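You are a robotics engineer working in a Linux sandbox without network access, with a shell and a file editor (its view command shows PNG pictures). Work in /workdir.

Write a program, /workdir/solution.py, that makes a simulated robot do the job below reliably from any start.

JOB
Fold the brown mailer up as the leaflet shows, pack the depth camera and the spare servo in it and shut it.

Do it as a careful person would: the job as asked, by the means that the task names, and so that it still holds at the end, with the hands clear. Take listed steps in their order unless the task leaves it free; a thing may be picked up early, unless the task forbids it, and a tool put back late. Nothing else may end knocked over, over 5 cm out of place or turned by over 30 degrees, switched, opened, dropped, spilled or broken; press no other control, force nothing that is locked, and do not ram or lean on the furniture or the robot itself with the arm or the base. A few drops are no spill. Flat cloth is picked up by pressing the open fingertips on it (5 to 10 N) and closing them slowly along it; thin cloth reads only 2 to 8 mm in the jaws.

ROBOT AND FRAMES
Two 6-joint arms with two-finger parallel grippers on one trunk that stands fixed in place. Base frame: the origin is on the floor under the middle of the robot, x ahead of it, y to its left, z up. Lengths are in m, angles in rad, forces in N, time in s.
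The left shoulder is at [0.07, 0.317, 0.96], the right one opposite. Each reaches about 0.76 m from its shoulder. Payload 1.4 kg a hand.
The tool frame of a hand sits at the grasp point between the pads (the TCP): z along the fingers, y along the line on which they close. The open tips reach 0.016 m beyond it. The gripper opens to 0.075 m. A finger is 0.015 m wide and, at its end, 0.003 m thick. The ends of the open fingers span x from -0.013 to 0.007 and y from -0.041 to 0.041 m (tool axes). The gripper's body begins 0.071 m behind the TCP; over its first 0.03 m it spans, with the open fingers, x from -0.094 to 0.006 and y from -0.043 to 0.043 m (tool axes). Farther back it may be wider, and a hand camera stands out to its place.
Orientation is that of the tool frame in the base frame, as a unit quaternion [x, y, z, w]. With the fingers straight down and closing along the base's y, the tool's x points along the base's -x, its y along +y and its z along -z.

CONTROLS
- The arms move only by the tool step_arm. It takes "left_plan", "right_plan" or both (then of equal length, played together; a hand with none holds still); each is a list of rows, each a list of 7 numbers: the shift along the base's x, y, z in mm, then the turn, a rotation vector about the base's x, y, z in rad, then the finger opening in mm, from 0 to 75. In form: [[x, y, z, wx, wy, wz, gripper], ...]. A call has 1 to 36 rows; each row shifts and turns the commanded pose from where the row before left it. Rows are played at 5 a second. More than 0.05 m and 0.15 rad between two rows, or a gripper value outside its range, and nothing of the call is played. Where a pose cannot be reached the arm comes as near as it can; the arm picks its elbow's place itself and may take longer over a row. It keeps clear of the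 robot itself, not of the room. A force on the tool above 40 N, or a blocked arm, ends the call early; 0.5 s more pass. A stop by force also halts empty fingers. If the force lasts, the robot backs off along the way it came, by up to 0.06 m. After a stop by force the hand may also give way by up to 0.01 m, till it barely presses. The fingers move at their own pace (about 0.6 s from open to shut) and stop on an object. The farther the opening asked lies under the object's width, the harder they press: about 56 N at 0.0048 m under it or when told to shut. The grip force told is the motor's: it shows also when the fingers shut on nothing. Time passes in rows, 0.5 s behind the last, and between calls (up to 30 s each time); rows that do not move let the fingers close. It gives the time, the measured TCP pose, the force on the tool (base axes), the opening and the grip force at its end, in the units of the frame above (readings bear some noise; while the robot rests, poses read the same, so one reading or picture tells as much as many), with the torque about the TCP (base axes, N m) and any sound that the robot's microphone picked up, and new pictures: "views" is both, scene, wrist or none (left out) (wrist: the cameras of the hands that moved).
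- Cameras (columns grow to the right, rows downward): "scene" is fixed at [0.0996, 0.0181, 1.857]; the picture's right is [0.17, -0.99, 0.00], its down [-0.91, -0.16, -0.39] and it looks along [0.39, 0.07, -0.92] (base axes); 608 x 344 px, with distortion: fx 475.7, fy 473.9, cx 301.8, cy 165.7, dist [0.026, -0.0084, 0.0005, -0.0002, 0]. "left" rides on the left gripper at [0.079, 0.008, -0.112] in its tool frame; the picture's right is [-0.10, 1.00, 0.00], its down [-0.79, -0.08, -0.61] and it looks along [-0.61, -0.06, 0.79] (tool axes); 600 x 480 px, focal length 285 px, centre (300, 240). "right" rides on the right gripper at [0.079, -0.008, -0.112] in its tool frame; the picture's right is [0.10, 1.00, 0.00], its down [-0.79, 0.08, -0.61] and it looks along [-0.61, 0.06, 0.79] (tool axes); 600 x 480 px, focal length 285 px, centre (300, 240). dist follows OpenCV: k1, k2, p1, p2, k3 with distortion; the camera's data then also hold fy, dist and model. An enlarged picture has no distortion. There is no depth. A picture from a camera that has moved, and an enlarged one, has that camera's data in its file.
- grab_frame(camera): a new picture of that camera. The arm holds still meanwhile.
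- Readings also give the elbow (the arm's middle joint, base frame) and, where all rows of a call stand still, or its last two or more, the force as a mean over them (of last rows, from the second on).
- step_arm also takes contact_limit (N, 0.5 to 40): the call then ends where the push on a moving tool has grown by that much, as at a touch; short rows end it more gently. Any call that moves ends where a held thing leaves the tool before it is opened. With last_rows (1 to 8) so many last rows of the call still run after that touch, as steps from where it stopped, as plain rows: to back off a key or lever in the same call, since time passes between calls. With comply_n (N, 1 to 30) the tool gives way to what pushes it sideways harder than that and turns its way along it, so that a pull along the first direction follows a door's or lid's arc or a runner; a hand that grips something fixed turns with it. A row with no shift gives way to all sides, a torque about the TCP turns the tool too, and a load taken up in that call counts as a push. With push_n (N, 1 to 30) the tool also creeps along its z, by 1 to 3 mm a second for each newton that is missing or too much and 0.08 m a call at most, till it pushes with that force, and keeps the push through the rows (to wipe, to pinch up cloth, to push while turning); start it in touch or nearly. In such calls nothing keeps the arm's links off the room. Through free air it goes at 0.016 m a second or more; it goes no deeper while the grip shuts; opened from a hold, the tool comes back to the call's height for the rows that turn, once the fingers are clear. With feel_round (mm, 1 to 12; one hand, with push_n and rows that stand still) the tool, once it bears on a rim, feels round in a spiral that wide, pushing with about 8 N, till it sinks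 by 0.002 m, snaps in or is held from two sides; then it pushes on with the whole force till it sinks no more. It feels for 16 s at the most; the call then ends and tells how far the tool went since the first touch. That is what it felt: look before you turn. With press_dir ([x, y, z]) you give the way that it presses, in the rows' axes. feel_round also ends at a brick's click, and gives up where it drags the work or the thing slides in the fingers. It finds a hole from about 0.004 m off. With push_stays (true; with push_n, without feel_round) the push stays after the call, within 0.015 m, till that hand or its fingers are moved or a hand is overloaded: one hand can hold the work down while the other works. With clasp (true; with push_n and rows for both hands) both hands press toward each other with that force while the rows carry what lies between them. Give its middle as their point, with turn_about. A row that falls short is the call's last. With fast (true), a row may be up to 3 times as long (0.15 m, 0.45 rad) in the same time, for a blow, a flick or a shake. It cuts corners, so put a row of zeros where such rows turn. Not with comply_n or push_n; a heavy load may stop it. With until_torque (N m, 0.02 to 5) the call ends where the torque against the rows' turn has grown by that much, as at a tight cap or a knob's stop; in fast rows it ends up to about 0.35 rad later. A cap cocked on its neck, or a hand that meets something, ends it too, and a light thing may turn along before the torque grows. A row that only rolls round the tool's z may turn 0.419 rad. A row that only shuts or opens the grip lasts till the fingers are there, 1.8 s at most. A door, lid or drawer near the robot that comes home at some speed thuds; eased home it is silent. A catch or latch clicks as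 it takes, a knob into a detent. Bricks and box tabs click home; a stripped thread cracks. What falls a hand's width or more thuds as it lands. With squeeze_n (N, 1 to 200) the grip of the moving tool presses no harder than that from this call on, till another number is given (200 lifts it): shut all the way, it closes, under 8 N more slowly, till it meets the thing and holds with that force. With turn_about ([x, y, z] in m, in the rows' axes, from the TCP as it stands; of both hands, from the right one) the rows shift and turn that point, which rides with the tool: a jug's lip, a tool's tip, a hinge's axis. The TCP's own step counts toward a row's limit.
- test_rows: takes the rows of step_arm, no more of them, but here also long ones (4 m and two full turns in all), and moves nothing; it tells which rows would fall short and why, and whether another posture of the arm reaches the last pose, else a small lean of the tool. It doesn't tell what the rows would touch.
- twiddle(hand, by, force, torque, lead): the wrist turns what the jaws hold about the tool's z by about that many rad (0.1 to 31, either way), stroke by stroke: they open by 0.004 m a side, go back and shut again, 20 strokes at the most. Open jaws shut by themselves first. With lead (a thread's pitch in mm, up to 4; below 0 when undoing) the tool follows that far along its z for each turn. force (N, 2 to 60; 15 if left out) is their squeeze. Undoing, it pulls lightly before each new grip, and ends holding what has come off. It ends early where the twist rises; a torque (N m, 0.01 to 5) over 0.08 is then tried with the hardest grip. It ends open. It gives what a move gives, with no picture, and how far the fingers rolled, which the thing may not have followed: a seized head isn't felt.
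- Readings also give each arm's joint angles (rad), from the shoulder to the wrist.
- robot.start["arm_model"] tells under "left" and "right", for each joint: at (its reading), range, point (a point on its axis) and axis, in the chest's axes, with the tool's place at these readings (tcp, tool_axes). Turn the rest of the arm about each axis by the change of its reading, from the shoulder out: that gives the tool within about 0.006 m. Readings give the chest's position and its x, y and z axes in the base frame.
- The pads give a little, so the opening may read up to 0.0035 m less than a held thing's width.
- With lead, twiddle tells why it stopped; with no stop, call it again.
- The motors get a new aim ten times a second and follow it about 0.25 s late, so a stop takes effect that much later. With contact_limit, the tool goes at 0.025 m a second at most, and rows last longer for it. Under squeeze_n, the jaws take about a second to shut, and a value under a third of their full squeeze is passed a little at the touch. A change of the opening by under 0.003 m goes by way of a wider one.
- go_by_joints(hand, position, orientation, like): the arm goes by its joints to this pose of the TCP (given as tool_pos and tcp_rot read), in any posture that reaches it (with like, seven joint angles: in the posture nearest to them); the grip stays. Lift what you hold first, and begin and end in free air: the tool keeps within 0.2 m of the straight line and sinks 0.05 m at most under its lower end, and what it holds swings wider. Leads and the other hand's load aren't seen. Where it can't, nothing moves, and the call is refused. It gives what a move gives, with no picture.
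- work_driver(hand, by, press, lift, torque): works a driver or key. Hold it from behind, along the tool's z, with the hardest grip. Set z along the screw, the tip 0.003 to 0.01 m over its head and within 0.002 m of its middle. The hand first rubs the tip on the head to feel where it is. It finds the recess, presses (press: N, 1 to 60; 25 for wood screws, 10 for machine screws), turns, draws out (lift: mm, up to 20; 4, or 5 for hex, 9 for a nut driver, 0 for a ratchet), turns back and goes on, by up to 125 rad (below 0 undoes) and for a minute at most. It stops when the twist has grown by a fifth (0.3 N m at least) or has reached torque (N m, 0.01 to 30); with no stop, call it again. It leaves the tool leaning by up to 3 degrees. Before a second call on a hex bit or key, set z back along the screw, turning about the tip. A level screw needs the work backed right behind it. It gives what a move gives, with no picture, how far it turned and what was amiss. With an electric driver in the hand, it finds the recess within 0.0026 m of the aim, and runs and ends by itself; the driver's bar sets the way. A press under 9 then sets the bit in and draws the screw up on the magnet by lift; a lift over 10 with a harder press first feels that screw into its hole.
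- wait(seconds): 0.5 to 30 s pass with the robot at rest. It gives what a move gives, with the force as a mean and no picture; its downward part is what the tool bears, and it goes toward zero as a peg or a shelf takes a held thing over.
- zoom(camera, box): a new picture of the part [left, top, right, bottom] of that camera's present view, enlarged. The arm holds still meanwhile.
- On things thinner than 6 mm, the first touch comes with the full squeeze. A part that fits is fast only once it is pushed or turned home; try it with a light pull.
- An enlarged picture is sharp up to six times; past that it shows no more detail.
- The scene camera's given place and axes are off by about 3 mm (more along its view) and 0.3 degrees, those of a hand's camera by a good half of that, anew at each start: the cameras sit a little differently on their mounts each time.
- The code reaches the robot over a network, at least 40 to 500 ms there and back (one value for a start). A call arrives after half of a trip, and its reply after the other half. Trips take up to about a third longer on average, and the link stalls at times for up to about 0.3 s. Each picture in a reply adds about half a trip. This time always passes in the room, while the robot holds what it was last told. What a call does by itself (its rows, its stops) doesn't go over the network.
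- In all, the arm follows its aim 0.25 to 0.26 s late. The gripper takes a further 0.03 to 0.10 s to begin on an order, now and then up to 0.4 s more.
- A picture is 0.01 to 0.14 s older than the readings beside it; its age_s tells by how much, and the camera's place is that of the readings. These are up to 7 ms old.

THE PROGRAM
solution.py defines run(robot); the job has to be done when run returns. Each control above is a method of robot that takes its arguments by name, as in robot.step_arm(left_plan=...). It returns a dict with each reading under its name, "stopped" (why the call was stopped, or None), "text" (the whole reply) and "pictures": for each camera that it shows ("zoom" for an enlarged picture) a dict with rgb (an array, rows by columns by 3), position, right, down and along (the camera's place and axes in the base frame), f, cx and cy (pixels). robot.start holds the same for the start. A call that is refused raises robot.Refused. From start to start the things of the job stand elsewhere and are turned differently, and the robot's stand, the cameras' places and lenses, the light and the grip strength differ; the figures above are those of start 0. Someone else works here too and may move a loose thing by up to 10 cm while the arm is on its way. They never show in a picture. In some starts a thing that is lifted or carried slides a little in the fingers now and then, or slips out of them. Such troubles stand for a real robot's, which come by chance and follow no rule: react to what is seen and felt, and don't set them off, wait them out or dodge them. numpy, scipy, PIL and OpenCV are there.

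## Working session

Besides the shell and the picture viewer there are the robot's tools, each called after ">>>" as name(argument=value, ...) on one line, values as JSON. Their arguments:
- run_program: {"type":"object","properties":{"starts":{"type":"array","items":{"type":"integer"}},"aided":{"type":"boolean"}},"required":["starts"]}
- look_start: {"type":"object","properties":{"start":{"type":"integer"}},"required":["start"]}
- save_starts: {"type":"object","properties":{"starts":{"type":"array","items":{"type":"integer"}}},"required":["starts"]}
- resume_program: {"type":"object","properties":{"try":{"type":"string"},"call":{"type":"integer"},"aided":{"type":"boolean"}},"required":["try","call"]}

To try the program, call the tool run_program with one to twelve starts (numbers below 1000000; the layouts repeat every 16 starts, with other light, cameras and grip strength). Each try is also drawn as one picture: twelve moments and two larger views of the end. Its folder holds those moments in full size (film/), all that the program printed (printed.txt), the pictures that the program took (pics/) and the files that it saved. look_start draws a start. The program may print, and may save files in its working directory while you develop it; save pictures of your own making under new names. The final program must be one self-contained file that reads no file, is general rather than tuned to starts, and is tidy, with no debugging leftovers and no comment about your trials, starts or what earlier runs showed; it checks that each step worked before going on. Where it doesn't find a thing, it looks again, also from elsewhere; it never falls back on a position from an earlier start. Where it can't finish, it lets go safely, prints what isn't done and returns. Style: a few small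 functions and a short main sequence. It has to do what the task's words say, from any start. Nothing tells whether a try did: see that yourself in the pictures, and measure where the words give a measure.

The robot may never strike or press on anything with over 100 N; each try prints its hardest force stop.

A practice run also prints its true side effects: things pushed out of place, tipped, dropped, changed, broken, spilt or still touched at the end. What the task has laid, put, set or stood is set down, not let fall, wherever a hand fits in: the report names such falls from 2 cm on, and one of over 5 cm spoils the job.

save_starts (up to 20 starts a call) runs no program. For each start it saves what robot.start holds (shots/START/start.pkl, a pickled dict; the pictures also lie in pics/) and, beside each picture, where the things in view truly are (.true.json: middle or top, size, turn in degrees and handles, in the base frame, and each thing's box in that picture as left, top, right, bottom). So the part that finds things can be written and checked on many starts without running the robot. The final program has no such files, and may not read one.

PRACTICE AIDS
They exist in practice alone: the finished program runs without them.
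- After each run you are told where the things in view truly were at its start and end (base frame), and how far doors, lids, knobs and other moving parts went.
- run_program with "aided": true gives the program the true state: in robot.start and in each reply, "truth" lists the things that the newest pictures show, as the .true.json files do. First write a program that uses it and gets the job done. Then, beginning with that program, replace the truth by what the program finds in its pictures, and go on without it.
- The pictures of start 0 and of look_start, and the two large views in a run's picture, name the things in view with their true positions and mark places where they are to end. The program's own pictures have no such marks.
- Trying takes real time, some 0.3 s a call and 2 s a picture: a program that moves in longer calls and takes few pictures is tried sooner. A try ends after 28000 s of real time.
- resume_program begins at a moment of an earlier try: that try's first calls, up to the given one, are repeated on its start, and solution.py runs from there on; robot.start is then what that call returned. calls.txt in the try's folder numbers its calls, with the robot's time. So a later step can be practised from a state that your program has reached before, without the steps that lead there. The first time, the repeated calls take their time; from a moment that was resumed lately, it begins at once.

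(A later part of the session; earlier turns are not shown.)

```bash
cd /workdir && cat src/e_hands.py src/f_items.py src/f_layout.py
```

```text
# ---------------------------------------------------------------- placing the hands

SIDES = (1, -1)


def facing(azimuth, tilt, roll=0):
    """Fingers tilted from straight down toward an azimuth. Without roll, the hand's camera trails."""
    ahead = np.array([cos(azimuth), sin(azimuth), 0])
    return axes(ahead * sin(tilt) - Z * cos(tilt), -ahead * cos(tilt) - Z * sin(tilt)) @ rotation(Z * roll)


def tip_at(place, attitude, finger=0):
    """The tool's pose with the middle of the tips, or a tip that far along the jaws' line, at a place."""
    return pose(place, attitude) @ pose(-TIP - finger * Y)


def touching(folds, panel, spot, attitude, gap=0):
    """The tool's pose with the shut fingertips on a panel's outer face, at a spot of the flat blank."""
    frame = Mailer(np.eye(4), folds).frames()[panel]
    corner = abs(frame[:3, 2] @ attitude) @ (5.2, 2, 0)
    return tip_at(apply(frame, (*spot, -corner - gap)), attitude)


def mirrored(tool, side):
    """A tool pose meant for the right side, as it is for the given side."""
    return np.diag([side, 1, 1, 1]) @ tool @ np.diag([1, side, 1, 1])


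def raised(tool, height):
    return pose(Z * height) @ tool


def drawn_back(tool, distance):
    return tool @ pose(-Z * distance)


def keyed(value, attitudes):
    """The attitude at a value, from a table of attitudes."""
    return facing(*(np.interp(value, list(attitudes), column) for column in zip(*attitudes.values())))


def on_panel(box, panel, angle, spot, attitude, gap=0, side=1):
    """The tool's pose on a panel folded to an angle. Paired panels are described for the right side."""
    right = (panel[0], 1) if isinstance(panel, tuple) else panel
    return box.place(touching({**box.mirrored(side).folds, right: angle}, right, spot, attitude, gap), side)


def lid_grasp(box, side):
    """The pose of the hand of that side where it grips the standing lid."""
    lid = Mailer(np.eye(4), box.folds).frames()["lid"]
    lean = rotation(X * max(0, 82 - box.folds["back"] - box.folds["lid"]))
    return box.pose @ mirrored(lid @ tip_at((56, 186, 1.5), lean @ axes((-sin(48), -cos(48), 0), X)), side)


def front_grasp(box, side):
    """The pose of the hand of that side where it grips the standing front wall."""
    wall = Mailer(np.eye(4), box.folds).frames()["front"]
    return box.pose @ mirrored(wall @ tip_at((46, -90, 1.5), axes((-sin(33), cos(33), 0), X)), side)


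def aside(arm):
    """Where a hand is out of the way and overlooks the middle of the table."""
    return tip_at((310, -arm.side * 270, TABLE + 240), facing(arm.side * 60, 22))


def beside(arm, box, offset=(0, -190, 195), azimuth=80, tilt=28, roll=0):
    """A pose beside the mailer, or as near to that as is within easy reach, described for the right hand."""
    mirror, foot = (1, arm.side, 1), np.r_[arm.points[0, :2], TABLE]
    way = (box.middle() - foot) * mirror
    swing = heading(way) - 43
    way = unit(way) * np.clip(norm(way), 400, 490) + rotation(Z * swing) @ offset
    return tip_at(foot + way * mirror, facing(arm.side * (azimuth + swing), tilt, arm.side * roll))


# ---------------------------------------------------------------- small moves

def observe(rig, box, doubtful=()):
    """The mailer as both hands' cameras see it, starting from what is expected."""
    for offset in ((0, 0, 0), (-60, 0, 40), (30, 0, 60)):
        rig.move({arm: [(pose(offset) @ beside(arm, box), 75)] for arm in rig.arms}, rest=3)
        seen, misfit = interpret(box, [rig.look(arm) for arm in rig.arms], doubtful)
        if misfit < 0.15:
            rig.box = seen
            return seen
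    raise Failed("the mailer can't be made out")


def hold_down(rig, arm, tool, force):
    rig.move({arm: [(drawn_back(tool, 95), 0), drawn_back(tool, 30), raised(tool, 5)]}, rest=1)
    rig.move({arm: [tool, arm.pushing(tool, -force * Z)]}, speed=5, rest=1)


def take(rig, arm, tool, opening=30, approach=50):
    rig.move({arm: [(drawn_back(tool, approach), opening), drawn_back(tool, 15), tool]}, rest=1)
    rig.move({arm: [(tool, 0)]}, rest=4)
    if not 1 < arm.opening < 8:
        raise Failed("the hand has missed the card")


def let_go(rig, arm, tool, opening=30, retreat=50):
    rig.move({arm: [tool, (tool, opening)]}, speed=5, rest=2)
    rig.move({arm: [drawn_back(tool, retreat)]}, speed=20)


def insist(rig, arm, tool, rests=(1, 1, 15)):
    """Make up for what the soft joints have given; at the end, stay till the crease has set."""
    for rest in rests:
        lag = difference(tool, arm.pose)
        rig.move({arm: [moved(arm.aim, lag * min(1, 6 / norm(lag[:3])))]}, speed=4, rest=rest)


def carry(rig, arm, box, tool, goal):
    """Slide the gripped mailer to the goal."""
    way, grasp = difference(goal, box.pose), inv(box.pose) @ tool
    rig.move({arm: [raised(moved(box.pose, way * part) @ grasp, 5) for part in np.linspace(0, 1, 16)]}, speed=12)
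    rig.move({arm: [goal @ grasp]}, speed=5)
    return Mailer(goal, box.folds)


def set_down(rig, arm, tool):
    """Lower what the hand holds till it bears on something, and leave it there."""
    with suppress(Failed):
        rig.move({arm: [tool]}, speed=3, rest=2, contact_limit=14)
    rig.move({arm: [(arm.aim, min(arm.opening + 8, 75))]}, rest=3)


def back_off(rig):
    """Let go of whatever the hands hold or press on, and draw them out."""
    with suppress(Failed):
        rig.move({arm: [arm.pose] for arm in rig.arms}, speed=5, rest=3)
    for arm in sorted(rig.arms, key=lambda arm: 1 < arm.opening < 8):
        if arm.grip == 0 and arm.opening > 14:
            set_down(rig, arm, raised(arm.pose, TABLE + 7 - apply(arm.pose, TIP)[2]))
        with suppress(Failed):
            rig.move({arm: [(arm.pose, min(arm.opening + 20 * (1 < arm.opening < 25), 75))]}, speed=5, rest=3, squeeze_n=200)
        if arm.pose[2, 3] < TABLE + 205:
            with suppress(Failed):
                rig.move({arm: [drawn_back(arm.aim, 70), raised(drawn_back(arm.aim, 70), 30)]}, speed=12)


# ---------------------------------------------------------------- the things to pack

# An item's frame has x along the way that the hand faces it. It is gripped at hold, or up to slack nearer.
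# slot is its pose in the mailer; tilt and yaw are those of the hand and of the mailer while it is laid there.
Item = namedtuple("Item", "name side parts purple brass hold slack width slot tilt yaw")
SERVO = Item("servo", -1, [block((-18.5, -20, 0), (16.5, 20, 20)), block((7, -27, 1), (10, 27, 19))],
             [block((-9.5, -20, 0), (5.5, 20, 20))], [block((17, -12, 7), (22, -6, 13))],
             (-9, 0, 7), 0, 40, pose((-24, 29, CARD)) @ turn(Z, 90), 45, -95)
CAMERA = Item("depth camera", 1, [block((-45, -16, 0), (45, 16, 18))], [], [],
              (0, 0, 8), 28, 32, pose((16, -16, CARD + 1)) @ turn(Z, 180), 12, -132)
ITEMS = (SERVO, CAMERA)


def match(view, item, places):
    """The item's pose that fits the picture best, sought from the places, or None if even that fits badly."""
    def solids(place, parts=item.parts):
        return [apply(place, part) for part in parts]

    def score(place):
        return sum(weight * view.covered(layer, solids(place, parts)) for weight, layer, parts in cues if parts)

    around = [part + np.sign(part - part.mean(0)) * (9, 9, 0) for part in item.parts]
    cues = (2, view.foreign, item.parts), (-1, view.foreign, around), (1, view.purple, item.purple), (5, view.card, item.brass)
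    place = settle(score, places, 8)
    place = settle(score, [slid(place, (0, 0, yaw)) for yaw in (-5, 5, 175, 185)], 4)
    inside = view.mask(solids(place)) > 0
    whole = (abs(view.project(solids(place)[0]) - view.centre) < view.centre).all() and view.clear[inside].mean() > 0.8
    if not whole or view.misfit(view.foreign, solids(place)) > 0.35:
        return None
    right_colour = ((view.purple[inside] > 0).mean() > 0.08) == bool(item.purple)
    on_table = (view.warmth[view.mask(solids(place, around)) > inside] < -0.5).mean() > 0.45
    return place if right_colour and on_table == (place[2, 3] < TABLE + 1) else None


def spot(view, item):
    """The item's pose on the table, if the picture shows it."""
    patches = cv2.morphologyEx((view.foreign > 0).astype(np.uint8), cv2.MORPH_OPEN, np.ones((5, 5)))
    _, _, stats, centres = cv2.connectedComponentsWithStats(patches)
    for area, point in zip(stats[1:, cv2.CC_STAT_AREA], view.on_table(centres[1:])):
        size = area * (apply(inv(view.pose), point)[2] / view.focal[0]) ** 2
        if 600 < size < 6500 and point[0] > 150 and norm(point[:2] - (60, -300 * item.side)) < 760:
            place = match(view, item, [pose(point) @ turn(Z, yaw) for yaw in range(0, 360, 45)])
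            if place is not None:
                return place


def point_at(rig, side, point):
    """A view of a point on the table from the hand of that side."""
    arm = rig.arm(side)
    way = point[:2] - arm.points[0, :2]
    tool = drawn_back(tip_at(point, facing(heading(way), np.interp(norm(way), (300, 700), (5, 40)))), 235)
    rig.move({arm: [(tool, 75)], rig.arm(-side): [aside(rig.arm(-side))]}, rest=3)
    return rig.look(arm)


def find(rig, item):
    for x, y in ((420, 350), (400, 180), (600, 330), (580, 130), (520, 430), (300, 400), (720, 300), (330, 60)):
        place = spot(point_at(rig, item.side, np.array([x, -item.side * y, TABLE])), item)
        if place is not None:
            return place
    raise Failed(f"the {item.name} is nowhere to be seen")


def check_grip(arm, item):
    if arm.opening < 14:
        raise Failed(f"the {item.name} is not in the hand")


def pick_up(rig, item, place, grasp):
    """Look at the item once more from close above, grip it and raise it a little."""
    arm, tool = rig.arm(item.side), place @ grasp
    rig.move({arm: [(drawn_back(tip_at(place[:3, 3], facing(heading(tool[:, 2]), 15)), 125), 75)]}, rest=3)
    place = match(rig.look(arm), item, [place])
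    if place is None or not arm.reaches(place @ grasp, 3):
        raise Failed(f"the {item.name} is no longer where it was")
    tool = place @ grasp
    rig.move({arm: [(raised(tool, 45), item.width + 24), raised(tool, 22)]}, rest=1)
    rig.move({arm: [tool]}, speed=6, rest=1)
    insist(rig, arm, tool, [1])
    rig.move({arm: [(arm.aim, 0)]}, rest=4)
    rig.move({arm: [raised(tool, 16)]}, speed=6, rest=1)
    check_grip(arm, item)


def grasps(item):
    return [tip_at(item.hold - X * cos(azimuth) * nearer, facing(azimuth, tilt))
            for tilt, nearer in ((15, 0), (7, 0), (30, 0), (45, 0), (48, item.slack)) for azimuth in (0, 180)]


def parking_place(rig, item, place, box):
    """A patch of bare table at the item's end of it, away from the mailer."""
    x, y = max(rig.free_strip[0] + 85, 380), max(402, 295 - item.side * box.middle()[1])
    points = [np.array([x + ahead, -item.side * (y + out), TABLE]) for ahead in (0, 70, 140) for out in (0, -12)]
    view = point_at(rig, item.side, points[0])
    itself = view.mask([apply(place, item.parts[0] * (1.4, 1.8, 1))])
    taken = np.maximum(view.foreign, view.card).clip(0) * (1 - itself)
    for point in points:
        if view.covered(taken, [block(point - (60, 40, 0), point + (60, 40, 0))]) < 80:
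            return pose(point)
    raise Failed(f"there is no free place for the {item.name}")


def park(rig, item, place, box):
    """Carry the item, close over the table, to where it is out of the way and handy for packing."""
    arm, site = rig.arm(item.side), parking_place(rig, item, place, box)
    for yaw, grasp in product((0, -45, -70), grasps(item)):
        start, end = place @ grasp, site @ turn(Z, yaw) @ grasp
        if arm.reaches(start) and arm.reaches(end):
            break
    else:
        raise Failed(f"the {item.name} is out of reach")
    pick_up(rig, item, place, grasp)
    start = arm.aim
    way = np.r_[end[:2, 3] - start[:2, 3], heading(end[:, 2]) - heading(start[:, 2])]
    rig.move({arm: [slid(start, way * part) for part in np.linspace(0.125, 1, 8)]}, speed=20, spin=5, rest=1)
    check_grip(arm, item)
    set_down(rig, arm, end)
    rig.move({arm: [raised(end, 30), raised(end, 130)]}, speed=20)


def in_the_way(place, box):
    return abs(place[1, 3]) < 382 or norm(place[:3, 3] - box.middle()) < 260


def put_aside(rig, box, item):
    """Park the item if it is in the way. Tells whether it was found out of the way already."""
    place = find(rig, item)
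    if in_the_way(place, box):
        park(rig, item, place, box)
    return not in_the_way(place, box)


def lies_inside(rig, box, item):
    arm = rig.arm(item.side)
    over = [box.place(tip_at((x, -46, 145), facing(180, 10)), item.side) for x in (130, 35)]
    rig.move({arm: [(over[0], 75)], rig.arm(-item.side): [aside(rig.arm(-item.side))]})
    rig.move({arm: [over[1]]}, rest=3)
    place = match(rig.look(arm), item, [box.pose @ pose(item.slot[:3, 3]) @ turn(Z, yaw) for yaw in (0, 45, 90, 135)])
    rig.move({arm: [over[0]]})
    return place is not None and (abs(apply(inv(box.pose), place[:3, 3])[:2]) < (60, 38)).all()


def pack(rig, box, item):
    """Lay the item in the mailer. Tells whether it is seen there."""
    try:
        arm, place = rig.arm(item.side), find(rig, item)
    except Failed:
        return lies_inside(rig, box, item)
    grasp = tip_at(item.hold, facing(0, item.tilt))
    if not item.purple and place[0, 0] < 0:
        place = place @ turn(Z, 180)
    if in_the_way(place, box) or not arm.reaches(place @ grasp):
        park(rig, item, place, box)
        return False
    pick_up(rig, item, place, grasp)
    end = box.pose @ item.slot @ grasp
    above = raised(drawn_back(end, 20), 62)
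    outside = pose(box.pose[:3, :3] @ (item.side * 160, -25, 0)) @ drawn_back(end, 20)
    rig.move({arm: [outside, raised(outside, 62), above]}, speed=20, spin=5, rest=1)
    check_grip(arm, item)
    rig.move({arm: [raised(drawn_back(end, 4), 22)]}, speed=8, rest=1)
    set_down(rig, arm, end)
    rig.move({arm: [raised(above, 25)]}, speed=12)
    rig.move({arm: [raised(outside, 110)]})
    return lies_inside(rig, observe(rig, box), item)


# ---------------------------------------------------------------- laying the mailer out

# Viewpoints of the right hand: its place from the blank's middle; its azimuth, tilt and roll.
SURVEY = [((-40, -140, 180), 138, 0, 0), ((-50, -135, 70), 148, 30, 30), ((60, -190, 80), 90, 57, 40),
          ((0, -170, 190), 100, 45, 0), ((40, -130, 130), 20, 58, -60), ((-20, -120, 160), 50, 0, 90),
          ((-10, -90, 75), 50, 50, 90)]


def find_blank(rig):
    for ahead in (0, 80, -40):
        rig.move({arm: [(pose(ahead * X) @ aside(arm), 75)] for arm in rig.arms}, rest=3)
        views = [rig.look(arm) for arm in rig.arms]
        blank = seek(Mailer(pose((450, 50, TABLE))), views, 250, 180)
        if agreement(blank, views) > 0.5 * sum(view.covered(view.clear, blank.solids()) for view in views) > 5000:
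            return blank
    raise Failed("the mailer is nowhere to be seen")


def survey(rig, blank):
    """Look at the flat blank from many sides, and learn from it how far the arms' readings are off."""
    for _ in range(3):
        sightings, views = [], []
        for viewpoint in SURVEY:
            goals = {arm: beside(arm, blank, *viewpoint) for arm in rig.arms}
            arms = [arm for arm in goals if arm.reaches(goals[arm])]
            rig.move({arm: [(goals[arm] if arm in arms else arm.aim, 75)] for arm in goals}, speed=40, rest=3)
            for arm in arms:
                view = rig.look(arm)
                if (weight := locate_camera(view, blank)) is not None:
                    sightings.append((arm, arm.joints, inv(blank.pose) @ view.pose, weight))
                    views.append(view)
        if min(sum(sighting[0] is arm for sighting in sightings) for arm in rig.arms) >= 3:
            place, misses = learn_errors(rig.arms, rig.surveys + [(blank.pose, sightings)])
            if np.percentile(misses, 80) < 5:
                for view in views:
                    view.pose = place @ inv(blank.pose) @ view.pose
                rig.surveys.append((place, sightings))
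                rig.free_strip = free_strip(views, Mailer(place))
                return observe(rig, Mailer(place))
        blank = find_blank(rig)
    raise Failed("the views of the mailer don't agree")


def drag(rig, blank, goal):
    """Press on the blank with both hands and slide it; with one, unturned, if the other doesn't reach it.

    Pressed down, the blank turns only while it slides, so a short way is lengthened by a detour.
    """
    middle, shift = blank.middle() + CARD * Z, Mailer(goal).middle() - blank.middle()
    spin = np.clip(difference(goal, blank.pose)[5], -50, 50)
    spots = {arm: -arm.side * 92 * Y for arm in rig.arms}
    detour = Y * np.copysign(max(0, 55 - norm(shift) / 4), shift[1])

    def at(arm, part, height=0):
        way = middle + spots[arm] - arm.points[0]
        attitude = facing(heading(way) + 5 * arm.side, np.interp(norm(way[:2]), (490, 580), (13, 35)))
        centre = middle + shift * part + detour * (1 - abs(2 * part - 1))
        return tip_at(centre + rotation(Z * spin * (part - 0.5)) @ spots[arm] + Z * height, attitude)

    def sliding(arm, part, friction=0.65):
        course = unit(at(arm, part)[:3, 3] - at(arm, part - 0.01)[:3, 3])
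        return arm.pushing(at(arm, part), 7 * (friction * course - Z))

    if any(norm((middle + spots[arm] - arm.points[0])[:2]) > 490 for arm in spots):
        spots, spin = {rig.arm(-middle[1]): 40 * unit(shift)}, 0
    idle = {arm: [aside(arm)] for arm in rig.arms}
    rig.move(idle | {arm: [(at(arm, 0, 50), 0), at(arm, 0, 7)] for arm in spots}, rest=1)
    rig.move({arm: [sliding(arm, 0, 0)] for arm in spots}, speed=3, rest=1)
    rig.move({arm: [sliding(arm, part) for part in np.linspace(0.1, 1, 10)] for arm in spots}, speed=12)
    rig.move({arm: [at(arm, 1), at(arm, 1, 4), at(arm, 1, 60)] for arm in spots})
    return Mailer(pose(shift) @ turn(Z, spin, middle) @ blank.pose, blank.folds)


def shift_by_hand(rig, box, goal):
    """Grip the standing lid or, once its wings are in the way, the front wall, and carry the mailer to the goal."""
    side = 1 if goal[0, 0] + box.pose[0, 0] < 0 else -1
    grasp, *room = (front_grasp, 30, 190) if box.folds["wing", side] > 30 else (lid_grasp, 50, 70)
    take(rig, rig.arm(side), grasp(box, side), *room)
    box = carry(rig, rig.arm(side), box, grasp(box, side), goal)
    let_go(rig, rig.arm(side), grasp(box, side), *room)
    return box


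def bring(rig, box, goal):
    """Bring the mailer to the goal, unless it is near enough."""
    for _ in range(7):
        way, flat = difference(goal, box.pose), box.folds["back"] < 30
        if norm(way[:3]) < (14 if flat else 28) and abs(way[5]) < (6 if flat else 10):
            return box
        box = observe(rig, (drag if flat else shift_by_hand)(rig, box, goal))
    raise Failed("the mailer doesn't get to its place")
```

```bash
cd /workdir && cat src/g_steps.py src/h_close.py src/i_main.py
```

```text
# ---------------------------------------------------------------- folding

KINKS = {"front": ((-22, -44), -Y, 67.8), "flap": ((0, 203), Y, 63)}


def kink(rig, box, near, panel):
    """Pinch a flat panel from behind its crease to its edge and roll the hand, so that the edge stays off the table."""
    spot, away, width = KINKS[panel]
    arm, attitude = rig.arm(near * away[1]), facing(180, 5)
    finger = -np.sign(attitude[:, 1] @ away)

    def at(height, roll, opening=width, force=0):
        pivot, offset = np.array([*spot, CARD + height]), finger * opening / 2
        tool = box.place(turn(np.cross(away, Z), roll, pivot) @ tip_at(pivot, attitude, offset), near)
        return arm.pushing(tool, -force * Z, near * offset)

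    rig.move({arm: [(at(60, -2, 74), 74), at(5, -2, 74)]}, rest=2)
    rig.move({arm: [at(-2, -3, 74)]}, speed=3, rest=2)
    rig.move({arm: [(at(-2, -3), width - 1)]}, rest=4, squeeze_n=12)
    rig.move({arm: [at(-1, -3.8, force=20)]}, speed=3, rest=1)
    rig.move({arm: [(arm.aim, 45)]}, rest=3)
    for rolls in ((-2, 1, 4, 8, 12), (16, 20, 25), (30, 35)):
        rig.move({arm: [at(-1, roll, force=20) for roll in rolls]})
    rig.move({arm: [(arm.aim, 75)]}, rest=2)
    rig.move({arm: [at(0, 35, 70), at(10, 35, 70), at(70, 10, 75)]}, speed=15, squeeze_n=200)


def fold_back(rig, box, near, angle):
    holder, pusher = rig.arm(-near), rig.arm(near)
    hold, *way_out = [box.place(tip_at((0, y, z), facing(90, 47, -90)), near)
                      for y, z in ((-14, 4), (-24, 9), (-125, 40), (-185, 45))]
    above, before, under = [box.place(tip_at((0, y, z), facing(270, 57, 90)), near)
                            for y, z in ((285, 50), (278, 5.5), (252, 5.5))]

    def by_flap(fold, bend, gap=0):
        folds = {"back": fold, "lid": bend, "flap": box.folds["flap"] + bend / 2}
        return box.place(touching(folds, "flap", (0, 253), facing(270, 57, 90), gap), near)

    def at(fold, gap=-2):
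        tilt, way = np.interp(fold, (45, 90, 130), (78, 55, 35)), np.interp(fold, (45, 90), (122, 110))
        return on_panel(box, "back", fold, (0, way), facing(270, tilt, 90), gap, near)

    rig.move({pusher: [(above, 0), before]})
    hold_down(rig, holder, hold, 15)
    rig.move({pusher: [under]}, speed=5)
    rig.move({pusher: [by_flap(fold, min(fold * 0.8, 10)) for fold in range(5, 96, 5)]}, speed=15, rest=20)
    rig.move({pusher: [by_flap(fold, 0, max(0, 15 - fold / 4)) for fold in range(100, 30, -10)]}, speed=25)
    rig.move({pusher: [drawn_back(at(43, 8), 60), at(43, 8)]})
    rig.move({pusher: [at(fold) for fold in np.linspace(50, 132, 9)]}, speed=12, rest=10)
    rig.move({holder: [hold, *way_out]}, speed=20)
    rig.move({pusher: [pusher.pushing(at(angle), -6 * Z)]}, speed=4)
    insist(rig, pusher, at(angle))
    rig.move({pusher: [at(fold, 0) for fold in np.arange(angle - 5, 75, -10)] + [at(72, 8), drawn_back(at(72, 8), 70)]}, speed=20)


def fold_front(rig, box, near, angle):
    holder, pusher = rig.arm(near), rig.arm(-near)
    *way_in, hold = [box.place(tip_at(place, rotation(6 * X) @ facing(180, 13, 3)), near)
                     for place in ((130, 130, 190), (150, 50, 190), (110, -25, 140), (35, 20, 4))]
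    above, before, under = [box.place(tip_at((-22, y, z), facing(90, 57, -90)), near)
                            for y, z in ((-135, 50), (-122, 5.5), (-101, 5.5))]

    def at(fold, gap=-2):
        return on_panel(box, "front", fold, (-22, -102), facing(90, 57, -90), gap, near)

    rig.move({pusher: [(above, 0), before], holder: [(tool, 0) for tool in way_in]})
    hold_down(rig, holder, hold, 18)
    rig.move({pusher: [under]}, speed=5)
    for folds, force in zip(np.array_split(np.linspace(20, angle, 13), 3), (18, 15, 11)):
        rig.move({pusher: [at(fold) for fold in folds], holder: [holder.pushing(hold, -force * Z)]}, speed=10)
    insist(rig, pusher, at(angle))
    rig.move({pusher: [at(fold, 0) for fold in np.arange(angle - 5, 75, -10)] + [at(72, 8), drawn_back(at(72, 8), 90)]}, speed=20)
    rig.move({holder: [hold, drawn_back(hold, 10), drawn_back(hold, 95), *way_in[::-1]]})


EAR_ATTITUDES = {"front ear": {0: (121, 31, -69), 160: (204, 45, -20)},
                 "back ear": {0: (200, 58, 52), 55: (137, 58, 60), 110: (118, 59, 47), 170: (127, 48, -15)}}


def fold_ear(rig, box, ear, side, angle):
    arm, start = rig.arm(side), box.folds[ear, side]

    def at(fold, gap=0):
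        return on_panel(box, (ear, side), fold, (115, -91) if ear == "front ear" else (116, 76),
                        keyed(fold, EAR_ATTITUDES[ear]), gap, side)

    rig.move({arm: [(drawn_back(at(start, 18), 60), 0)]}, rest=1)
    rig.move({arm: [at(start, 16)]}, speed=20, rest=1)
    for folds in np.array_split(np.linspace(start, angle, 15), 3):
        rig.move({arm: [at(fold) for fold in folds]}, speed=8, spin=2)
    insist(rig, arm, at(angle))
    rig.move({arm: [at(fold) for fold in np.arange(angle - 10, 90, -15)] + [at(85, 10), raised(at(85, 25), 70)]}, speed=20, spin=4)


def fold_ears(rig, box, side, goal):
    holder = rig.arm(-side)
    take(rig, holder, front_grasp(box, -side))
    box = box.folded({"front": 84})
    grasp = front_grasp(box, -side)
    rig.move({holder: [grasp, holder.pushing(grasp, -8 * Z)]}, speed=4, spin=2)
    for ear, angle in (("back ear", 172), ("front ear", 163)):
        if box.folds[ear, side] < 85:
            fold_ear(rig, box.folded({"back": 85}), ear, side, angle)
    box = box.folded({"front": 89})
    rig.move({holder: [holder.pushing(front_grasp(box, -side), -8 * Z)]}, speed=4, spin=2)
    box = carry(rig, holder, box, front_grasp(box, -side), goal)
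    let_go(rig, holder, front_grasp(box, -side))
    return box


def on_side(box, side, folds, spot, tilt, opening=None):
    """Pose and opening with the inner finger on the inner wall; unless told, the other backs the outer wall."""
    frames = Mailer(np.eye(4), zip((("outer", 1), ("top", 1), ("inner", 1)), folds)).frames()
    place = apply(frames["inner", 1], (spot, -5, -1))
    if opening is None:
        opening = (85.5 - place[0]) / cos(tilt)
    return box.place(tip_at(place, rotation(Y * tilt) @ facing(90, min(36, folds[0] * 0.7)), opening / 2), side), opening


def raise_side(rig, box, side):
    holder, arm, grasp = rig.arm(-side), rig.arm(side), lid_grasp(box, -side)

    def at(fold, spot=195):
        return on_side(box, side, (fold, min(9, fold), min(8, fold)), spot, 57, 0)[0]

    rig.move({arm: [(raised(at(0, 232), 60), 0), raised(at(0, 232), 20)]})
    take(rig, holder, grasp, 50, 70)
    rig.move({holder: [raised(turn(box.pose[:3, 1], -10 * side, box.pose[:3, 3]) @ grasp, 25)],
              arm: [raised(at(0, 232), 14)]}, speed=10, spin=3, rest=1)
    rig.move({arm: [raised(at(0, 192), 14)]}, speed=10)
    rig.move({arm: [at(12)], holder: [raised(grasp, -1)]}, speed=6, spin=2)
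    rig.move({arm: [at(fold) for fold in range(20, 91, 10)]}, speed=12, spin=2, rest=20)
    rig.move({arm: [at(fold) for fold in range(80, 29, -10)] + [at(30, 235), raised(at(30, 235), 50)]}, speed=20, spin=4)
    let_go(rig, holder, grasp, 50, 70)


def seat_tab(rig, arm, tool):
    """Squeeze the rolled wall shut and stroke it down with a light grip till its tab clicks."""
    for squeeze in (14, 18, 22):
        rig.move({arm: [(arm.aim, 20), tool]}, speed=3, rest=3, squeeze_n=200)
        rig.move({arm: [(tool, 0)]}, rest=20)
        rig.move({arm: [tool]}, rest=4, squeeze_n=squeeze)
        rig.move({arm: [arm.pushing(tool, -(squeeze + 4) * Z)]}, speed=2, rest=10)
        if "click" in rig.heard:
            break
    rig.move({arm: [(arm.pose, 0), (arm.pose, 30)]}, speed=4, rest=4)
    rig.move({arm: [drawn_back(tool, 70)]}, speed=20, squeeze_n=200)


def roll_side(rig, box, side):
    holder, arm = rig.arm(-side), rig.arm(side)
    slack, upright, eased = [raised(lid_grasp(box.folded({"back": fold, "lid": 0}), -side), -1)
                             for fold in (87 if box.folds["outer", -side] > 80 else 82, 92, 90)]

    def at(*key):
        return on_side(box, side, *key)

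    rig.heard = ""
    rig.move({arm: [at((40, 0, 0), 270, 57, 0), at((25, 0, 0), 245, 57, 0), at((25, 0, 0), 205, 57, 0)]})
    take(rig, holder, lid_grasp(box, -side), 50, 70)
    rig.move({holder: [slack]}, speed=6, spin=2)
    rig.move({arm: [at((fold, 8, 7), 195, 57, 0) for fold in range(40, 91, 10)]}, speed=12, spin=2)
    rig.move({arm: [at((90, 28, 12), 185, 45, 0), at((90, 43, 12), 180, 35, 55), at((90, 63, 12), 178, 35, 55)]}, speed=8, spin=2)
    rig.move({holder: [upright]}, speed=6, spin=2)
    rig.move({arm: [at((90, 88, 12), 178, 33, 48), at((90, 105, 15), 178, 25)]}, speed=5, spin=2, rest=20)
    rig.move({arm: [at((90, 98, 40), 190, 10), at((90, 95, 55), 194, 0)], holder: [upright, eased]}, speed=6, spin=3)
    rig.move({arm: [at((90, 90, 70), 198, 0)]}, speed=3, rest=3)
    seat_tab(rig, arm, at((90, 90, 90), 193, 0)[0])
    let_go(rig, holder, eased, 50, 70)


# ---------------------------------------------------------------- shutting

WING_ATTITUDES = {0: (213, 52, 35), 80: (160, 52, 40), 156: (125, 60, 25)}
FLAP_ATTITUDES = {60: (80, 30, 0), 185: (88, 58, -25)}


def top_grasp(box, side, panel="lid"):
    """The pose of the hand of that side where it grips the flap, or the lid across the flap."""
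    spot, slant = ((24, 195, 1.5), 50) if panel == "lid" else ((10, 232, 1.5), 49)
    frame = Mailer(np.eye(4), box.folds).frames()[panel]
    return box.pose @ mirrored(frame @ tip_at(spot, axes((-sin(slant), -cos(slant), 0), X)), side)


def fold_wing(rig, box, side, angle, goal):
    holder, arm = rig.arm(-side), rig.arm(side)
    take(rig, holder, top_grasp(box, -side), 50, 80)
    box = carry(rig, holder, box, top_grasp(box, -side), goal)

    def at(fold, gap=0):
        return on_panel(box, ("wing", side), fold, (114, 172), keyed(fold, WING_ATTITUDES), gap, side)

    start = box.folds["wing", side]
    rig.move({arm: [(drawn_back(at(start, 18), 60), 0)]}, rest=1)
    rig.move({arm: [at(start, 16)]}, speed=20, rest=1)
    for folds in np.array_split(np.linspace(start, angle, 15), 3):
        rig.move({arm: [at(fold) for fold in folds]}, speed=8, spin=2)
    insist(rig, arm, at(angle))
    rig.move({arm: [at(fold) for fold in np.arange(angle - 10, 80, -15)] + [at(75, 10), drawn_back(at(75, 25), 60)]}, speed=20, spin=4)
    let_go(rig, holder, top_grasp(box, -side), 50, 68)
    return box


def fold_flap(rig, box, angle, goal):
    holder, arm, start = rig.right, rig.left, box.folds["flap"]

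    def at(fold, lean=0):
        return top_grasp(box.folded({"flap": fold, "lid": box.folds["lid"] - lean}), -1, "flap")

    grasp = front_grasp(box, 1)
    take(rig, holder, grasp)
    rig.move({holder: [holder.pushing(grasp, -8 * Z)]}, speed=4)
    take(rig, arm, at(start), 45, 60)
    rig.move({arm: [at(start + (angle - start) * part, 30 * part) for part in np.linspace(0, 1, 12)]}, speed=8, spin=3, rest=25)
    rig.move({arm: [at(angle - (angle - 60) * part, 30 - 35 * part) for part in np.linspace(0, 1, 6)]}, speed=8, spin=3)
    let_go(rig, arm, at(60, -5), 25, 60)
    box = carry(rig, holder, box, grasp, goal)
    let_go(rig, holder, front_grasp(box, 1), retreat=190)
    return box


def on_lid(box, fold, gap=0):
    """The open hand with one fingertip on the lid and, once that is half shut, the other behind the back wall."""
    def tip(angle):
        return apply(Mailer(np.eye(4), {"back": 91, "lid": angle}).frames()["lid"], (0, 173, -4 - gap))

    line = unit(tip(max(fold, 40)) - (0, 55, 54))
    fingers = cos(35) * np.cross(X, line) - sin(35) * X
    attitude = axes(fingers, X)
    return box.pose @ tip_at(tip(fold), attitude, 36.5 * np.sign(attitude[:, 1] @ line))


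def on_flap(box, lid, fold, gap=0):
    return on_panel(box.folded({"back": 91, "lid": lid}), "flap", fold, (0, np.interp(lid, (30, 72), (252, 243))),
                    keyed(lid + fold, FLAP_ATTITUDES), gap)


def shut_lid(rig, box):
    presser, guide, flap = rig.right, rig.left, box.folds["flap"]
    lid = box.folds["lid"] + 1.7 * (box.folds["back"] - 91)
    rig.move({presser: [(drawn_back(on_lid(box, lid, 16), 45), 70), on_lid(box, lid, 14)],
              guide: [(drawn_back(on_flap(box, lid, flap, 18), 50), 0), on_flap(box, lid, flap, 14)]}, rest=1)
    for start, end in pairwise([(lid, flap), (max(lid, 20), 100), (max(lid, 40), 117), (52, 119), (62, 119), (72, 113)]):
        lag = pose(np.clip(guide.aim[:3, 3] - guide.pose[:3, 3], -8, 8))
        way = np.linspace(start, end, 6)
        rig.move({guide: [lag @ on_flap(box, *folds) for folds in way], presser: [on_lid(box, folds[0]) for folds in way]},
                 speed=5, spin=2, rest=1)
    rig.move({presser: [on_lid(box, 78)]}, speed=4, spin=2, rest=1)
    rig.move({guide: [drawn_back(on_flap(box, 72, 113), 20), raised(drawn_back(on_flap(box, 72, 113), 35), 50)]}, speed=8)
    rig.move({presser: [on_lid(box, fold) for fold in (82, 86, 91)]}, speed=4, spin=2)
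    rig.move({presser: [on_lid(box, 91, -6)]}, speed=4, rest=35)
    rig.move({presser: [on_lid(box, 90), drawn_back(on_lid(box, 90), 80)]}, speed=8)


# ---------------------------------------------------------------- the job

# folds tells, for each panel that a step moves, the least angle that will do (None if hidden) and the usual one.
Step = namedtuple("Step", "title station action arguments folds")


def station(rig, x, y, yaw, beyond, before=78):
    """A pose for the mailer about x ahead, with that much free table beyond and before it."""
    near, far = rig.free_strip
    return pose((max(min(x, far - beyond), near + before), y, TABLE)) @ turn(Z, yaw)


def flat_station(rig, near):
    """Where the blank lies with its lid toward the hand of the near side."""
    return station(rig, 385, 80 * near, -90 - 90 * near, 235)


def tray_steps(rig, near):
    flat, square = flat_station(rig, near), station(rig, 385, 0, -90, 215)
    askew = {side: station(rig, 420, 0, -90 - 26 * side, 165) for side in SIDES}

    def ears(wall, usual):
        return {(wall + " ear", side): (-90, usual) for side in SIDES}

    yield Step("lift the front wall", flat, kink, (near, "front"), {"front": (10, 16)})
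    yield Step("lift the tuck flap", flat, kink, (near, "flap"), {"flap": (10, 16)})
    yield Step("fold the back wall", flat, fold_back, (near, 144), {"back": (72, 85), **ears("back", -11)})
    yield Step("fold the front wall", flat, fold_front, (near, 164), {"front": (82, 88), **ears("front", -20)})
    for side, after in ((near, askew[-near]), (-near, square)):
        yield Step("fold the ears", askew[side], fold_ears, (side, after),
                   {"back": (55, 70), ("back ear", side): (85, 95), ("front ear", side): (85, 95)})
    for side in SIDES:
        yield Step("raise the side walls", square, raise_side, (side,), {"back": (55, 79), ("outer", side): (35, 48)})
    for side in SIDES:
        yield Step("roll the side walls in", station(rig, 410, 0, -90, 185), roll_side, (side,),
                   {"back": (70, 88), ("outer", side): (84, 90), ("top", side): (None, 83), ("inner", side): (None, 97),
                    ("back ear", side): (None, 90), ("front ear", side): (None, 90)})


def lid_steps(rig):
    for side in (-1, 1):
        yield Step("fold the lid's wings", None, fold_wing, (side, 152, station(rig, 372, 40 * side, -90 - 18 * side, 200, 35)),
                   {("wing", side): (82, 90)})
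    shutting = station(rig, 390, 10, -145, 210)
    yield Step("fold the tuck flap", station(rig, 380, 15, -112, 200, 52), fold_flap, (110, shutting), {"flap": (48, 62)})
    yield Step("shut the lid", shutting, shut_lid, (), {"back": (80, 91), "lid": (80, 87), "flap": (80, 92)})


def persist(rig, attempt, tries=4):
    """Repeat an attempt till it tells of success."""
    trouble = "it doesn't stay as it should"
    for _ in range(tries):
        try:
            if attempt():
                return
        except Failed as failure:
            trouble = failure
            back_off(rig)
    raise Failed(trouble)


class Job:
    """Does the steps, and knows which one it is at."""

    def __init__(self, rig):
        self.rig, self.near, self.title = rig, 1, "find the mailer"

    def lay_out(self):
        rig = self.rig
        self.near = 1 if survey(rig, find_blank(rig)).pose[0, 0] < 0 else -1
        self.title = "make room for folding"
        for item in ITEMS:
            persist(rig, lambda: put_aside(rig, rig.box, item), 6)
        observe(rig, rig.box)
        self.do(Step("lay the mailer out", flat_station(rig, self.near), survey, (), {}))

    def do(self, step):
        def attempt():
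            nonlocal seen
            box, seen = rig.box if seen else observe(rig, rig.box, wanted), False
            if step.station is not None:
                box = bring(rig, box, step.station)
            box = step.action(rig, box, *step.arguments) or box
            box, seen = observe(rig, box.folded({name: usual for name, (_, usual) in step.folds.items()}), wanted), True
            return all(box.folds[name] >= least for name, least in wanted.items())

        rig, self.title, seen = self.rig, step.title, True
        wanted = {name: least for name, (least, _) in step.folds.items() if least is not None}
        persist(rig, attempt)

    def pack(self, item):
        rig, self.title = self.rig, f"pack the {item.name}"
        goal = station(rig, 410, 0, item.yaw, 185)
        persist(rig, lambda: pack(rig, bring(rig, observe(rig, rig.box), goal), item), 7)


def run(robot):
    job = Job(Rig(robot))
    try:
        job.lay_out()
        for step in tray_steps(job.rig, job.near):
            job.do(step)
        for item in ITEMS:
            job.pack(item)
        for step in lid_steps(job.rig):
            job.do(step)
        print("The mailer is folded, packed and shut.")
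    except (Failed, robot.Refused) as trouble:
        print(f"Not done: could not {job.title} ({trouble}); the later steps are left undone.")
        back_off(job.rig)
```

```bash
cd /workdir && cat src/y_dev.py tools/build.py tools/sum.py tools/ed.py; cat tools/dry.py; ls tools
```

```text
# ================= DEV ONLY
import pickle,traceback,sys
np.set_printoptions(precision=1,suppress=True,linewidth=200)
def mlog(*a):
    with open('moves.txt','a') as f: print(*a,file=f)
def log(*a):
    mlog(*a)
    with open('log.txt','a') as f: print(*a,file=f)
SHORT={'left lid wing':'Lw','right lid wing':'Rw','lid':'lid','tuck flap':'flap','back wall':'B','front wall':'F','left back ear':'LB','right back ear':'RB','left front ear':'LF','right front ear':'RF','left outer wall':'Lo','right outer wall':'Ro','left wall top':'Lt','right wall top':'Rt','left inner wall':'Li','right inner wall':'Ri'}
LONG={'lid':'lid','flap':'flap','B':'back','F':'front',**{a+k:(n,s) for a,s in(('L',-1),('R',1)) for k,n in dict(w='wing',B='back ear',F='front ear',o='outer',t='top',i='inner').items()}}
def tthing(r,name='brown mailer'):
    for t in r.get('truth',[]):
        if t['name']==name:return pose([t['centre'][0]*1000,t['centre'][1]*1000,740])@turn(Z,t['yaw']+90*(name=='spare servo')),t
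    return None,None
def tang(r):
    T={SHORT[x['name'][13:]]:x for x in r.get('truth',[]) if 'now' in x and x['name'][13:] in SHORT};A={k:round(x['now'],1) for k,x in T.items()};B=tthing(r)[0]
    if B is not None:
        for w,ks,sg in(('B',('LB','RB'),1),('F',('LF','RF'),-1)):
            for k in ks:
                if w not in A and k in T:a=np.array(T[k]['axis'])@B[:3,:3];a*=np.sign(a[2]+.01*sg*a[1]);A[w]=round(np.degrees(np.arctan2(a[2],sg*a[1])),1)
        if 'B' not in A and 'lid' in T:p=apply(inv(B),np.array(T['lid']['pivot'])*1000);A['B']=round(np.degrees(np.arctan2(p[2]-1.5,p[1]-51.5)),1)
    return A
class G: B=None;A={};shown={};lastB=None;items={};k=0;rec=[];ck={}
class Proxy:
    def __init__(s,robot,n=0): s.robot=robot;s.start=s.last=robot.start;s.n=n;s.Refused=robot.Refused;s.time=robot.start.get('time',0)
    def __getattr__(s,k):
        def f(**kw):
            s.n+=1;r=getattr(s.robot,k)(**kw);s.last=r;s.time=r.get('time',s.time);G.A.update(tang(r))
            if tthing(r)[1]:G.B=tthing(r)[0]
            for n in('spare servo','depth camera'):
                if tthing(r,n)[1]:G.items[n[-5:]]=tthing(r,n)
            ex=[l for l in r['text'].split('\n') if l and not any(k in l for k in('tool_pos','tcp_rot','force:','moment','opening','joint angles','elbow','chest','time:','joints allow','stops so far','hardest press'))]
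            if ex and k not in('zoom','grab_frame'):log(s.n,'!!',' '.join(ex)[:200])
            return r
        return f
def hook(owner,name):
    def deco(f):
        old=owner[name] if isinstance(owner,dict) else getattr(owner,name);new=lambda *a,**k:f(old,*a,**k)
        owner.__setitem__(name,new) if isinstance(owner,dict) else setattr(owner,name,new)
    return deco
def P3(T): return '(%.0f %.0f %.0f)'%(T[0,3],T[1,3],heading(T[:,0]))
def E3(T,B,per=360): d=difference(T,B);return 'e(%.0f %.0f %.0f)'%(d[0],d[1],wrap(d[5],per))
@hook(Rig,'look')
def _(old,rig,arm):
    v=old(rig,arm);v.meta=dict(n=G.p.n,pic={k:x for k,x in G.p.last['pictures'][arm.name].items() if k!='rgb'},pose=v.pose,arm=arm.name,joints=arm.joints,tool=arm.pose,B=G.B,A=dict(G.A),items=dict(G.items),png=cv2.imencode('.png',G.p.last['pictures'][arm.name]['rgb'])[1]);G.rec.append(v.meta);return v
@hook(Rig,'move')
def _(old,rig,paths,*a,**k):
    try:old(rig,paths,*a,**k)
    finally:
        B,t=tthing(G.p.last);o=[G.p.n,sys._getframe(2).f_code.co_name[:9]];F=G.B if G.B is not None else rig.box.pose if rig.box else np.eye(4)
        for a in rig.arms:
            if a not in paths and norm(a.force)<12:continue
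            f=a.force@F[:3,:3];o+=[a.name[0]+'(%.0f %.0f %.0f)'%tuple(apply(inv(F)@a.pose,TIP))+('F(%.0f %.0f %.0f)'%tuple(f) if norm(f)>7 else '')+('g%.1f'%a.opening if .3<a.opening<74 else '')]
        if t:
            d=difference(B,G.lastB if G.lastB is not None else B);G.lastB=B
            if abs(d).max()>1.5:o+=['d(%.0f %.0f %.0f)'%(*(d[:3]@B[:3,:3])[:2],d[5])]
            if t['tilt']:o+=['tilt%d'%t['tilt']]
        for n,v in sorted(G.A.items()):
            if abs(v-G.shown.get(n,0))>1.2:o+=['%s=%.0f'%(n,v)];G.shown[n]=v
        mlog(*o)
@hook(globals(),'interpret')
def _(old,M,V,doubtful):
    S,mf=old(M,V,doubtful);V[-1].meta.update(M=(M.pose,M.folds),doubtful=list(doubtful),S=(S.pose,S.folds))
    log(G.p.n,' see',P3(S.pose),E3(S.pose,G.B) if G.B is not None else '','mf%.2f'%mf,*['%s=%.0f'%(k,S.folds[n])+('/%.0f'%G.A[k] if k in G.A else '') for k,n in LONG.items() if n in doubtful or k in G.A and abs(S.folds[n]-G.A[k])>(4 if type(n) is str else 9)]);return S,mf
@hook(globals(),'learn_errors')
def _(old,arms,surveys):
    P,m=old(arms,surveys);log(G.p.n,' learn',E3(P,G.B) if G.B is not None else '',len(m),'med %.1f max %.1f'%(np.median(m),m.max()));mlog(*[a.error for a in arms]);return P,m
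@hook(globals(),'free_strip')
def _(old,*V): r=old(*V);log('  strip',*r);return r
@hook(globals(),'match')
def _(old,v,item,places):
    P=old(v,item,places);v.meta.update(item=item.name,places=places);t=G.items.get(item.name[-5:])
    (log if P is not None or len(places)<4 else mlog)(G.p.n,' ',item.name,'-' if P is None else P3(P)+(E3(P,t[0],360 if item is SERVO else 180)+('tilt%d'%t[1]['tilt'] if t[1].get('tilt') else '') if t else ''));return P
@hook(globals(),'back_off')
def _(old,rig): log(G.p.n,'FAILED',sys.exc_info()[1]);old(rig)
class Stop(Exception): pass
@hook(globals(),'persist')
def _(old,rig,attempt,tries=4):
    n=[0]
    def f():
        n[0]+=1
        if n[0]>TRIES+(tries>4)*2:log(G.p.n,'GIVE UP at',G.k,G.job.title);raise Stop
        if n[0]>1 and tries==4:log(G.p.n,'AGAIN',G.job.title)
        return attempt()
    return old(rig,f,tries)
def staged(name):
    @hook(Job,name)
    def _(old,job,*a):
        G.job=job
        if getattr(G,'busy',0):return old(job,*a)
        G.k+=1;rig=job.rig
        if CK and G.k<=CK['k']:
            if G.k==1:rig.box=Mailer(*CK['box']);job.near=CK['near'];G.A.update(CK['A']);G.shown.update(CK['A'])
            return
        if G.k>UNTIL:raise Stop
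        G.busy=1;old(job,*a);G.busy=0
        rig.move({rig.left:[rig.left.aim]})
        G.ck[G.k]=pickle.dumps(dict(k=G.k,n=G.p.n,t=G.p.time,arms=[a.__dict__ for a in rig.arms],strip=rig.free_strip,box=(rig.box.pose,rig.box.folds),near=job.near,A=G.A));log(G.p.n,'== %d'%G.k,job.title,'t=%.0f'%G.p.time)
for _n in('lay_out','do','pack'):staged(_n)
@hook(Rig,'__init__')
def _(old,rig,robot):
    if not CK:return old(rig,robot)
    rig.robot=robot;rig.left,rig.right=rig.arms=Arm.__new__(Arm),Arm.__new__(Arm);rig.heard='';rig.surveys=[];rig.free_strip=CK['strip']
    for a,d in zip(rig.arms,CK['arms']):a.__dict__=d
@hook(globals(),'run')
def _(old,robot):
    global CK
    CK=min((pickle.loads(bytes.fromhex(r)) for r in RESUME),key=lambda c:abs(c['t']-robot.start['time'])*.02+norm(c['arms'][0]['reading'][:3,3]-np.array(robot.start['left_tool_pos'])*1000)) if RESUME and robot.start['time']>1 else None
    G.p=Proxy(robot,CK['n'] if CK else 0)
    try: old(G.p)
    except Stop: pass
    except Exception: log(traceback.format_exc()[-450:]);print('EXC')
    finally: pickle.dump(G.rec,open('rec.pkl','wb'));pickle.dump(G.ck,open('ck.pkl','wb'));log('end t=%.0f'%G.p.time)
#!/usr/bin/env python3
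"""build.py final | build.py UNTIL TRIES [RUN_START:STAGE ...]"""
import sys,glob,pickle,os
os.chdir('/workdir');fin=sys.argv[1]=='final'
src=''.join(open(f).read() for f in sorted(glob.glob('src/[a-%s]_*.py'%('x' if fin else 'y'))))
if not fin:
    src+='\nUNTIL=%s;TRIES=%s\n'%tuple(sys.argv[1:3]);R=[]
    if os.path.exists('exp/patch.py'):src+=open('exp/patch.py').read();print('WITH PATCH')
    for a in sys.argv[3:]:
        r,s,k=map(int,a.replace(':','_').split('_'));run='%03d_start%d'%(r,s);b=pickle.load(open('runs/'+run+'/ck.pkl','rb'))[k]
        print('resume',run,'call',pickle.loads(b)['n']);R+=[b.hex()]
    src+=f'RESUME={R!r}\n'
compile(src,'s','exec');open('solution.py','w').write(src)
import sys,glob,re
for d in sorted(glob.glob('/workdir/runs/%03d_*'%int(sys.argv[1]))):
    if len(sys.argv)>2 and d.split('start')[-1] not in sys.argv[2:]:continue
    print('##',d.split('/')[-1]);L=open(d+'/log.txt').read().split('\n');k=0
    for i,l in enumerate(L):
        if '==' in l:k=int(l.split()[2]);continue
        if 'left the tool' in l or ('FAILED stopped' in l):continue
        m=re.search(r'mf(\S+)',l)
        if 'AGAIN' in l and 'see' in L[i-1]:print('  [%d]'%(k+1),L[i-1][:150],'AGAIN')
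        elif re.search('!!|FAILED|GIVE|Error|Trace| -$',l) and 'click' not in l or m and float(m[1])>.05:print('  [%d]'%(k+1),l[:140])
    print('  clicks',sum('click' in l for l in L),'stage',k,L[-2])
def ed(name,*pairs):
    import glob
    f=glob.glob('/workdir/src/%s*.py'%name)[0] if '/' not in name else '/workdir/'+name;s=open(f).read()
    for a,b in zip(pairs[::2],pairs[1::2]):
        if isinstance(a,tuple):
            i=s.index(a[0]);j=s.index(a[1],i+1) if a[1] else len(s);s=s[:i]+b+s[j:]
        else:
            assert a in s,(name,a);s=s.replace(a,b)
    open(f,'w').write(s)
exec(open('/workdir/tools/plan.py').read())
EDGE={2:350,**dict.fromkeys((0,9,11,14),300),**dict.fromkeys((4,7,8,13,15),250),**dict.fromkeys((1,3,6,10),200),5:150,12:150}
def truth(s):
    T={t['name']:t for f in glob.glob('/workdir/shots/%d/pics/*true.json'%s) for t in json.load(open(f))['things']}
    return {n[-5:]:pose([T[n]['centre'][0]*1000,T[n]['centre'][1]*1000,740])@turn(Z,T[n]['yaw']+90*(n=='spare servo')) for n in('brown mailer','spare servo','depth camera')}
class Dry(Rig):
    def __init__(s,n):
        S=load('/workdir/shots/%d/start.pkl'%n);s.left,s.right=s.arms=Arm(S,'left'),Arm(S,'right');s.rows=[];s.box=None;s.n=0;s.heard='';s.T=truth(n)
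        s.free_strip=(EDGE[n],{5:575,12:610}.get(n,EDGE[n]+450))
    def look(s,a):return None
    def play(s,rows,opt):
        g=f=sys._getframe(2);s.n+=1
        while g and not isinstance(B:=g.f_locals.get('box',g.f_locals.get('blank')),Mailer):g=g.f_back
        for i in range(len(next(iter(rows.values())))):
            for a in rows:a.row_to(*rows[a][i]);a.joints=a.aim_joints+1e-6;a.opening=max(a.grip,2.5)
            s.rows.append((('%s:%d'%(f.f_code.co_name,f.f_lineno),s.n,B),{k:(s.arm(k).aim,s.arm(k).grip) for k in SIDES}))
        s.heard='click'
    def report(s,before,after,limit=0.5):
        by={};out=[]
        for tag,h in s.rows:by.setdefault(tag,[]).append(h)
        last=''
        for (tag,_,box),H in by.items():
            box=box or before;panels=last[:4]=='obse' or tag[:4] in('obse','lies','poin','pack','pick');last=tag
            F=FR(box.folds) if panels else []
            K=[(F,{k:(inv(box.pose)@T,g,{'x':0}) for k,(T,g) in h.items()}) for h in H[::-max(1,len(H)//12)]]
            w=[x for x in worst(K,[box.pose],s.free_strip[1]+15-box.pose[0,3]) if x[0]<limit]
            if w and fmt(w,1)[-2:] not in ''.join(out[-1:]):out+=['%s[%d] %s'%(tag,len(K),fmt(w,3))]
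        s.rows=[];return out
Arm.pushing=lambda s,t,f,finger=0:t
def observe(rig,box,doubtful=()):
    rig.move({a:[(beside(a,box),75)] for a in rig.arms});rig.box=box;return box
def find(rig,item):
    point_at(rig,item.side,np.array([420,-item.side*350,TABLE]));return rig.T[item.name[-5:]]
def parking_place(rig,item,place,box):
    P=pose((max(rig.free_strip[0]+85,380),-item.side*max(402,295-item.side*box.middle()[1]),TABLE));point_at(rig,item.side,P[:3,3]);rig.T[item.name[-5:]]=P@turn(Z,0);return P
match=lambda v,i,p:p[0];check_grip=lambda *a:0
def survey(rig,blank):
    n=''
    for vp in SURVEY:
        goals={a:beside(a,blank,*vp) for a in rig.arms}
        arms=[a for a in goals if a.reaches(goals[a])];n+=''.join(a.name[0] for a in arms)+' '
        rig.move({a:[(goals[a] if a in arms else a.aim,75)] for a in goals},speed=40)
    if n.count('lr')<len(SURVEY):print('  survey',n)
    return observe(rig,blank)
def find_blank(rig):
    rig.move({a:[(aside(a),75)] for a in rig.arms});return Mailer(rig.T['ailer'])
def dry(n,full=True):
    print('layout',n);r=Dry(n);j=Job(r)
    def go(f,*a):
        b=r.box or Mailer(r.T['ailer']);f(*a)
        for l in r.report(b,r.box):print('  ',j.title[-12:],l)
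    go(j.lay_out)
    if full:
        for st in tray_steps(r,j.near):go(j.do,st)
        for it in ITEMS:go(j.pack,it)
        for st in lid_steps(r):go(j.do,st)
if __name__=='__main__':
    for a in sys.argv[1:]:
        try:dry(int(a.rstrip('f')),a[-1]=='f')
        except Failed as e:print('  FAILED',e)
build.py
calib.py
calib2.py
d1.py
d2.py
d3.py
d4.py
d5.py
design.py
dry.py
ed.py
last.sh
lib.py
mont.py
p1.py
p2.py
p3.py
p4.py
p5.py
p6.py
p7.py
p8.py
plan.py
rect.py
sum.py
t1.py
t2.py
top.py
top2.py
v1.py
v2.py
v3.py
v4.py
v5.py
v6.py
v7.py
v8.py
v9.py
w1.py
w2.py
```

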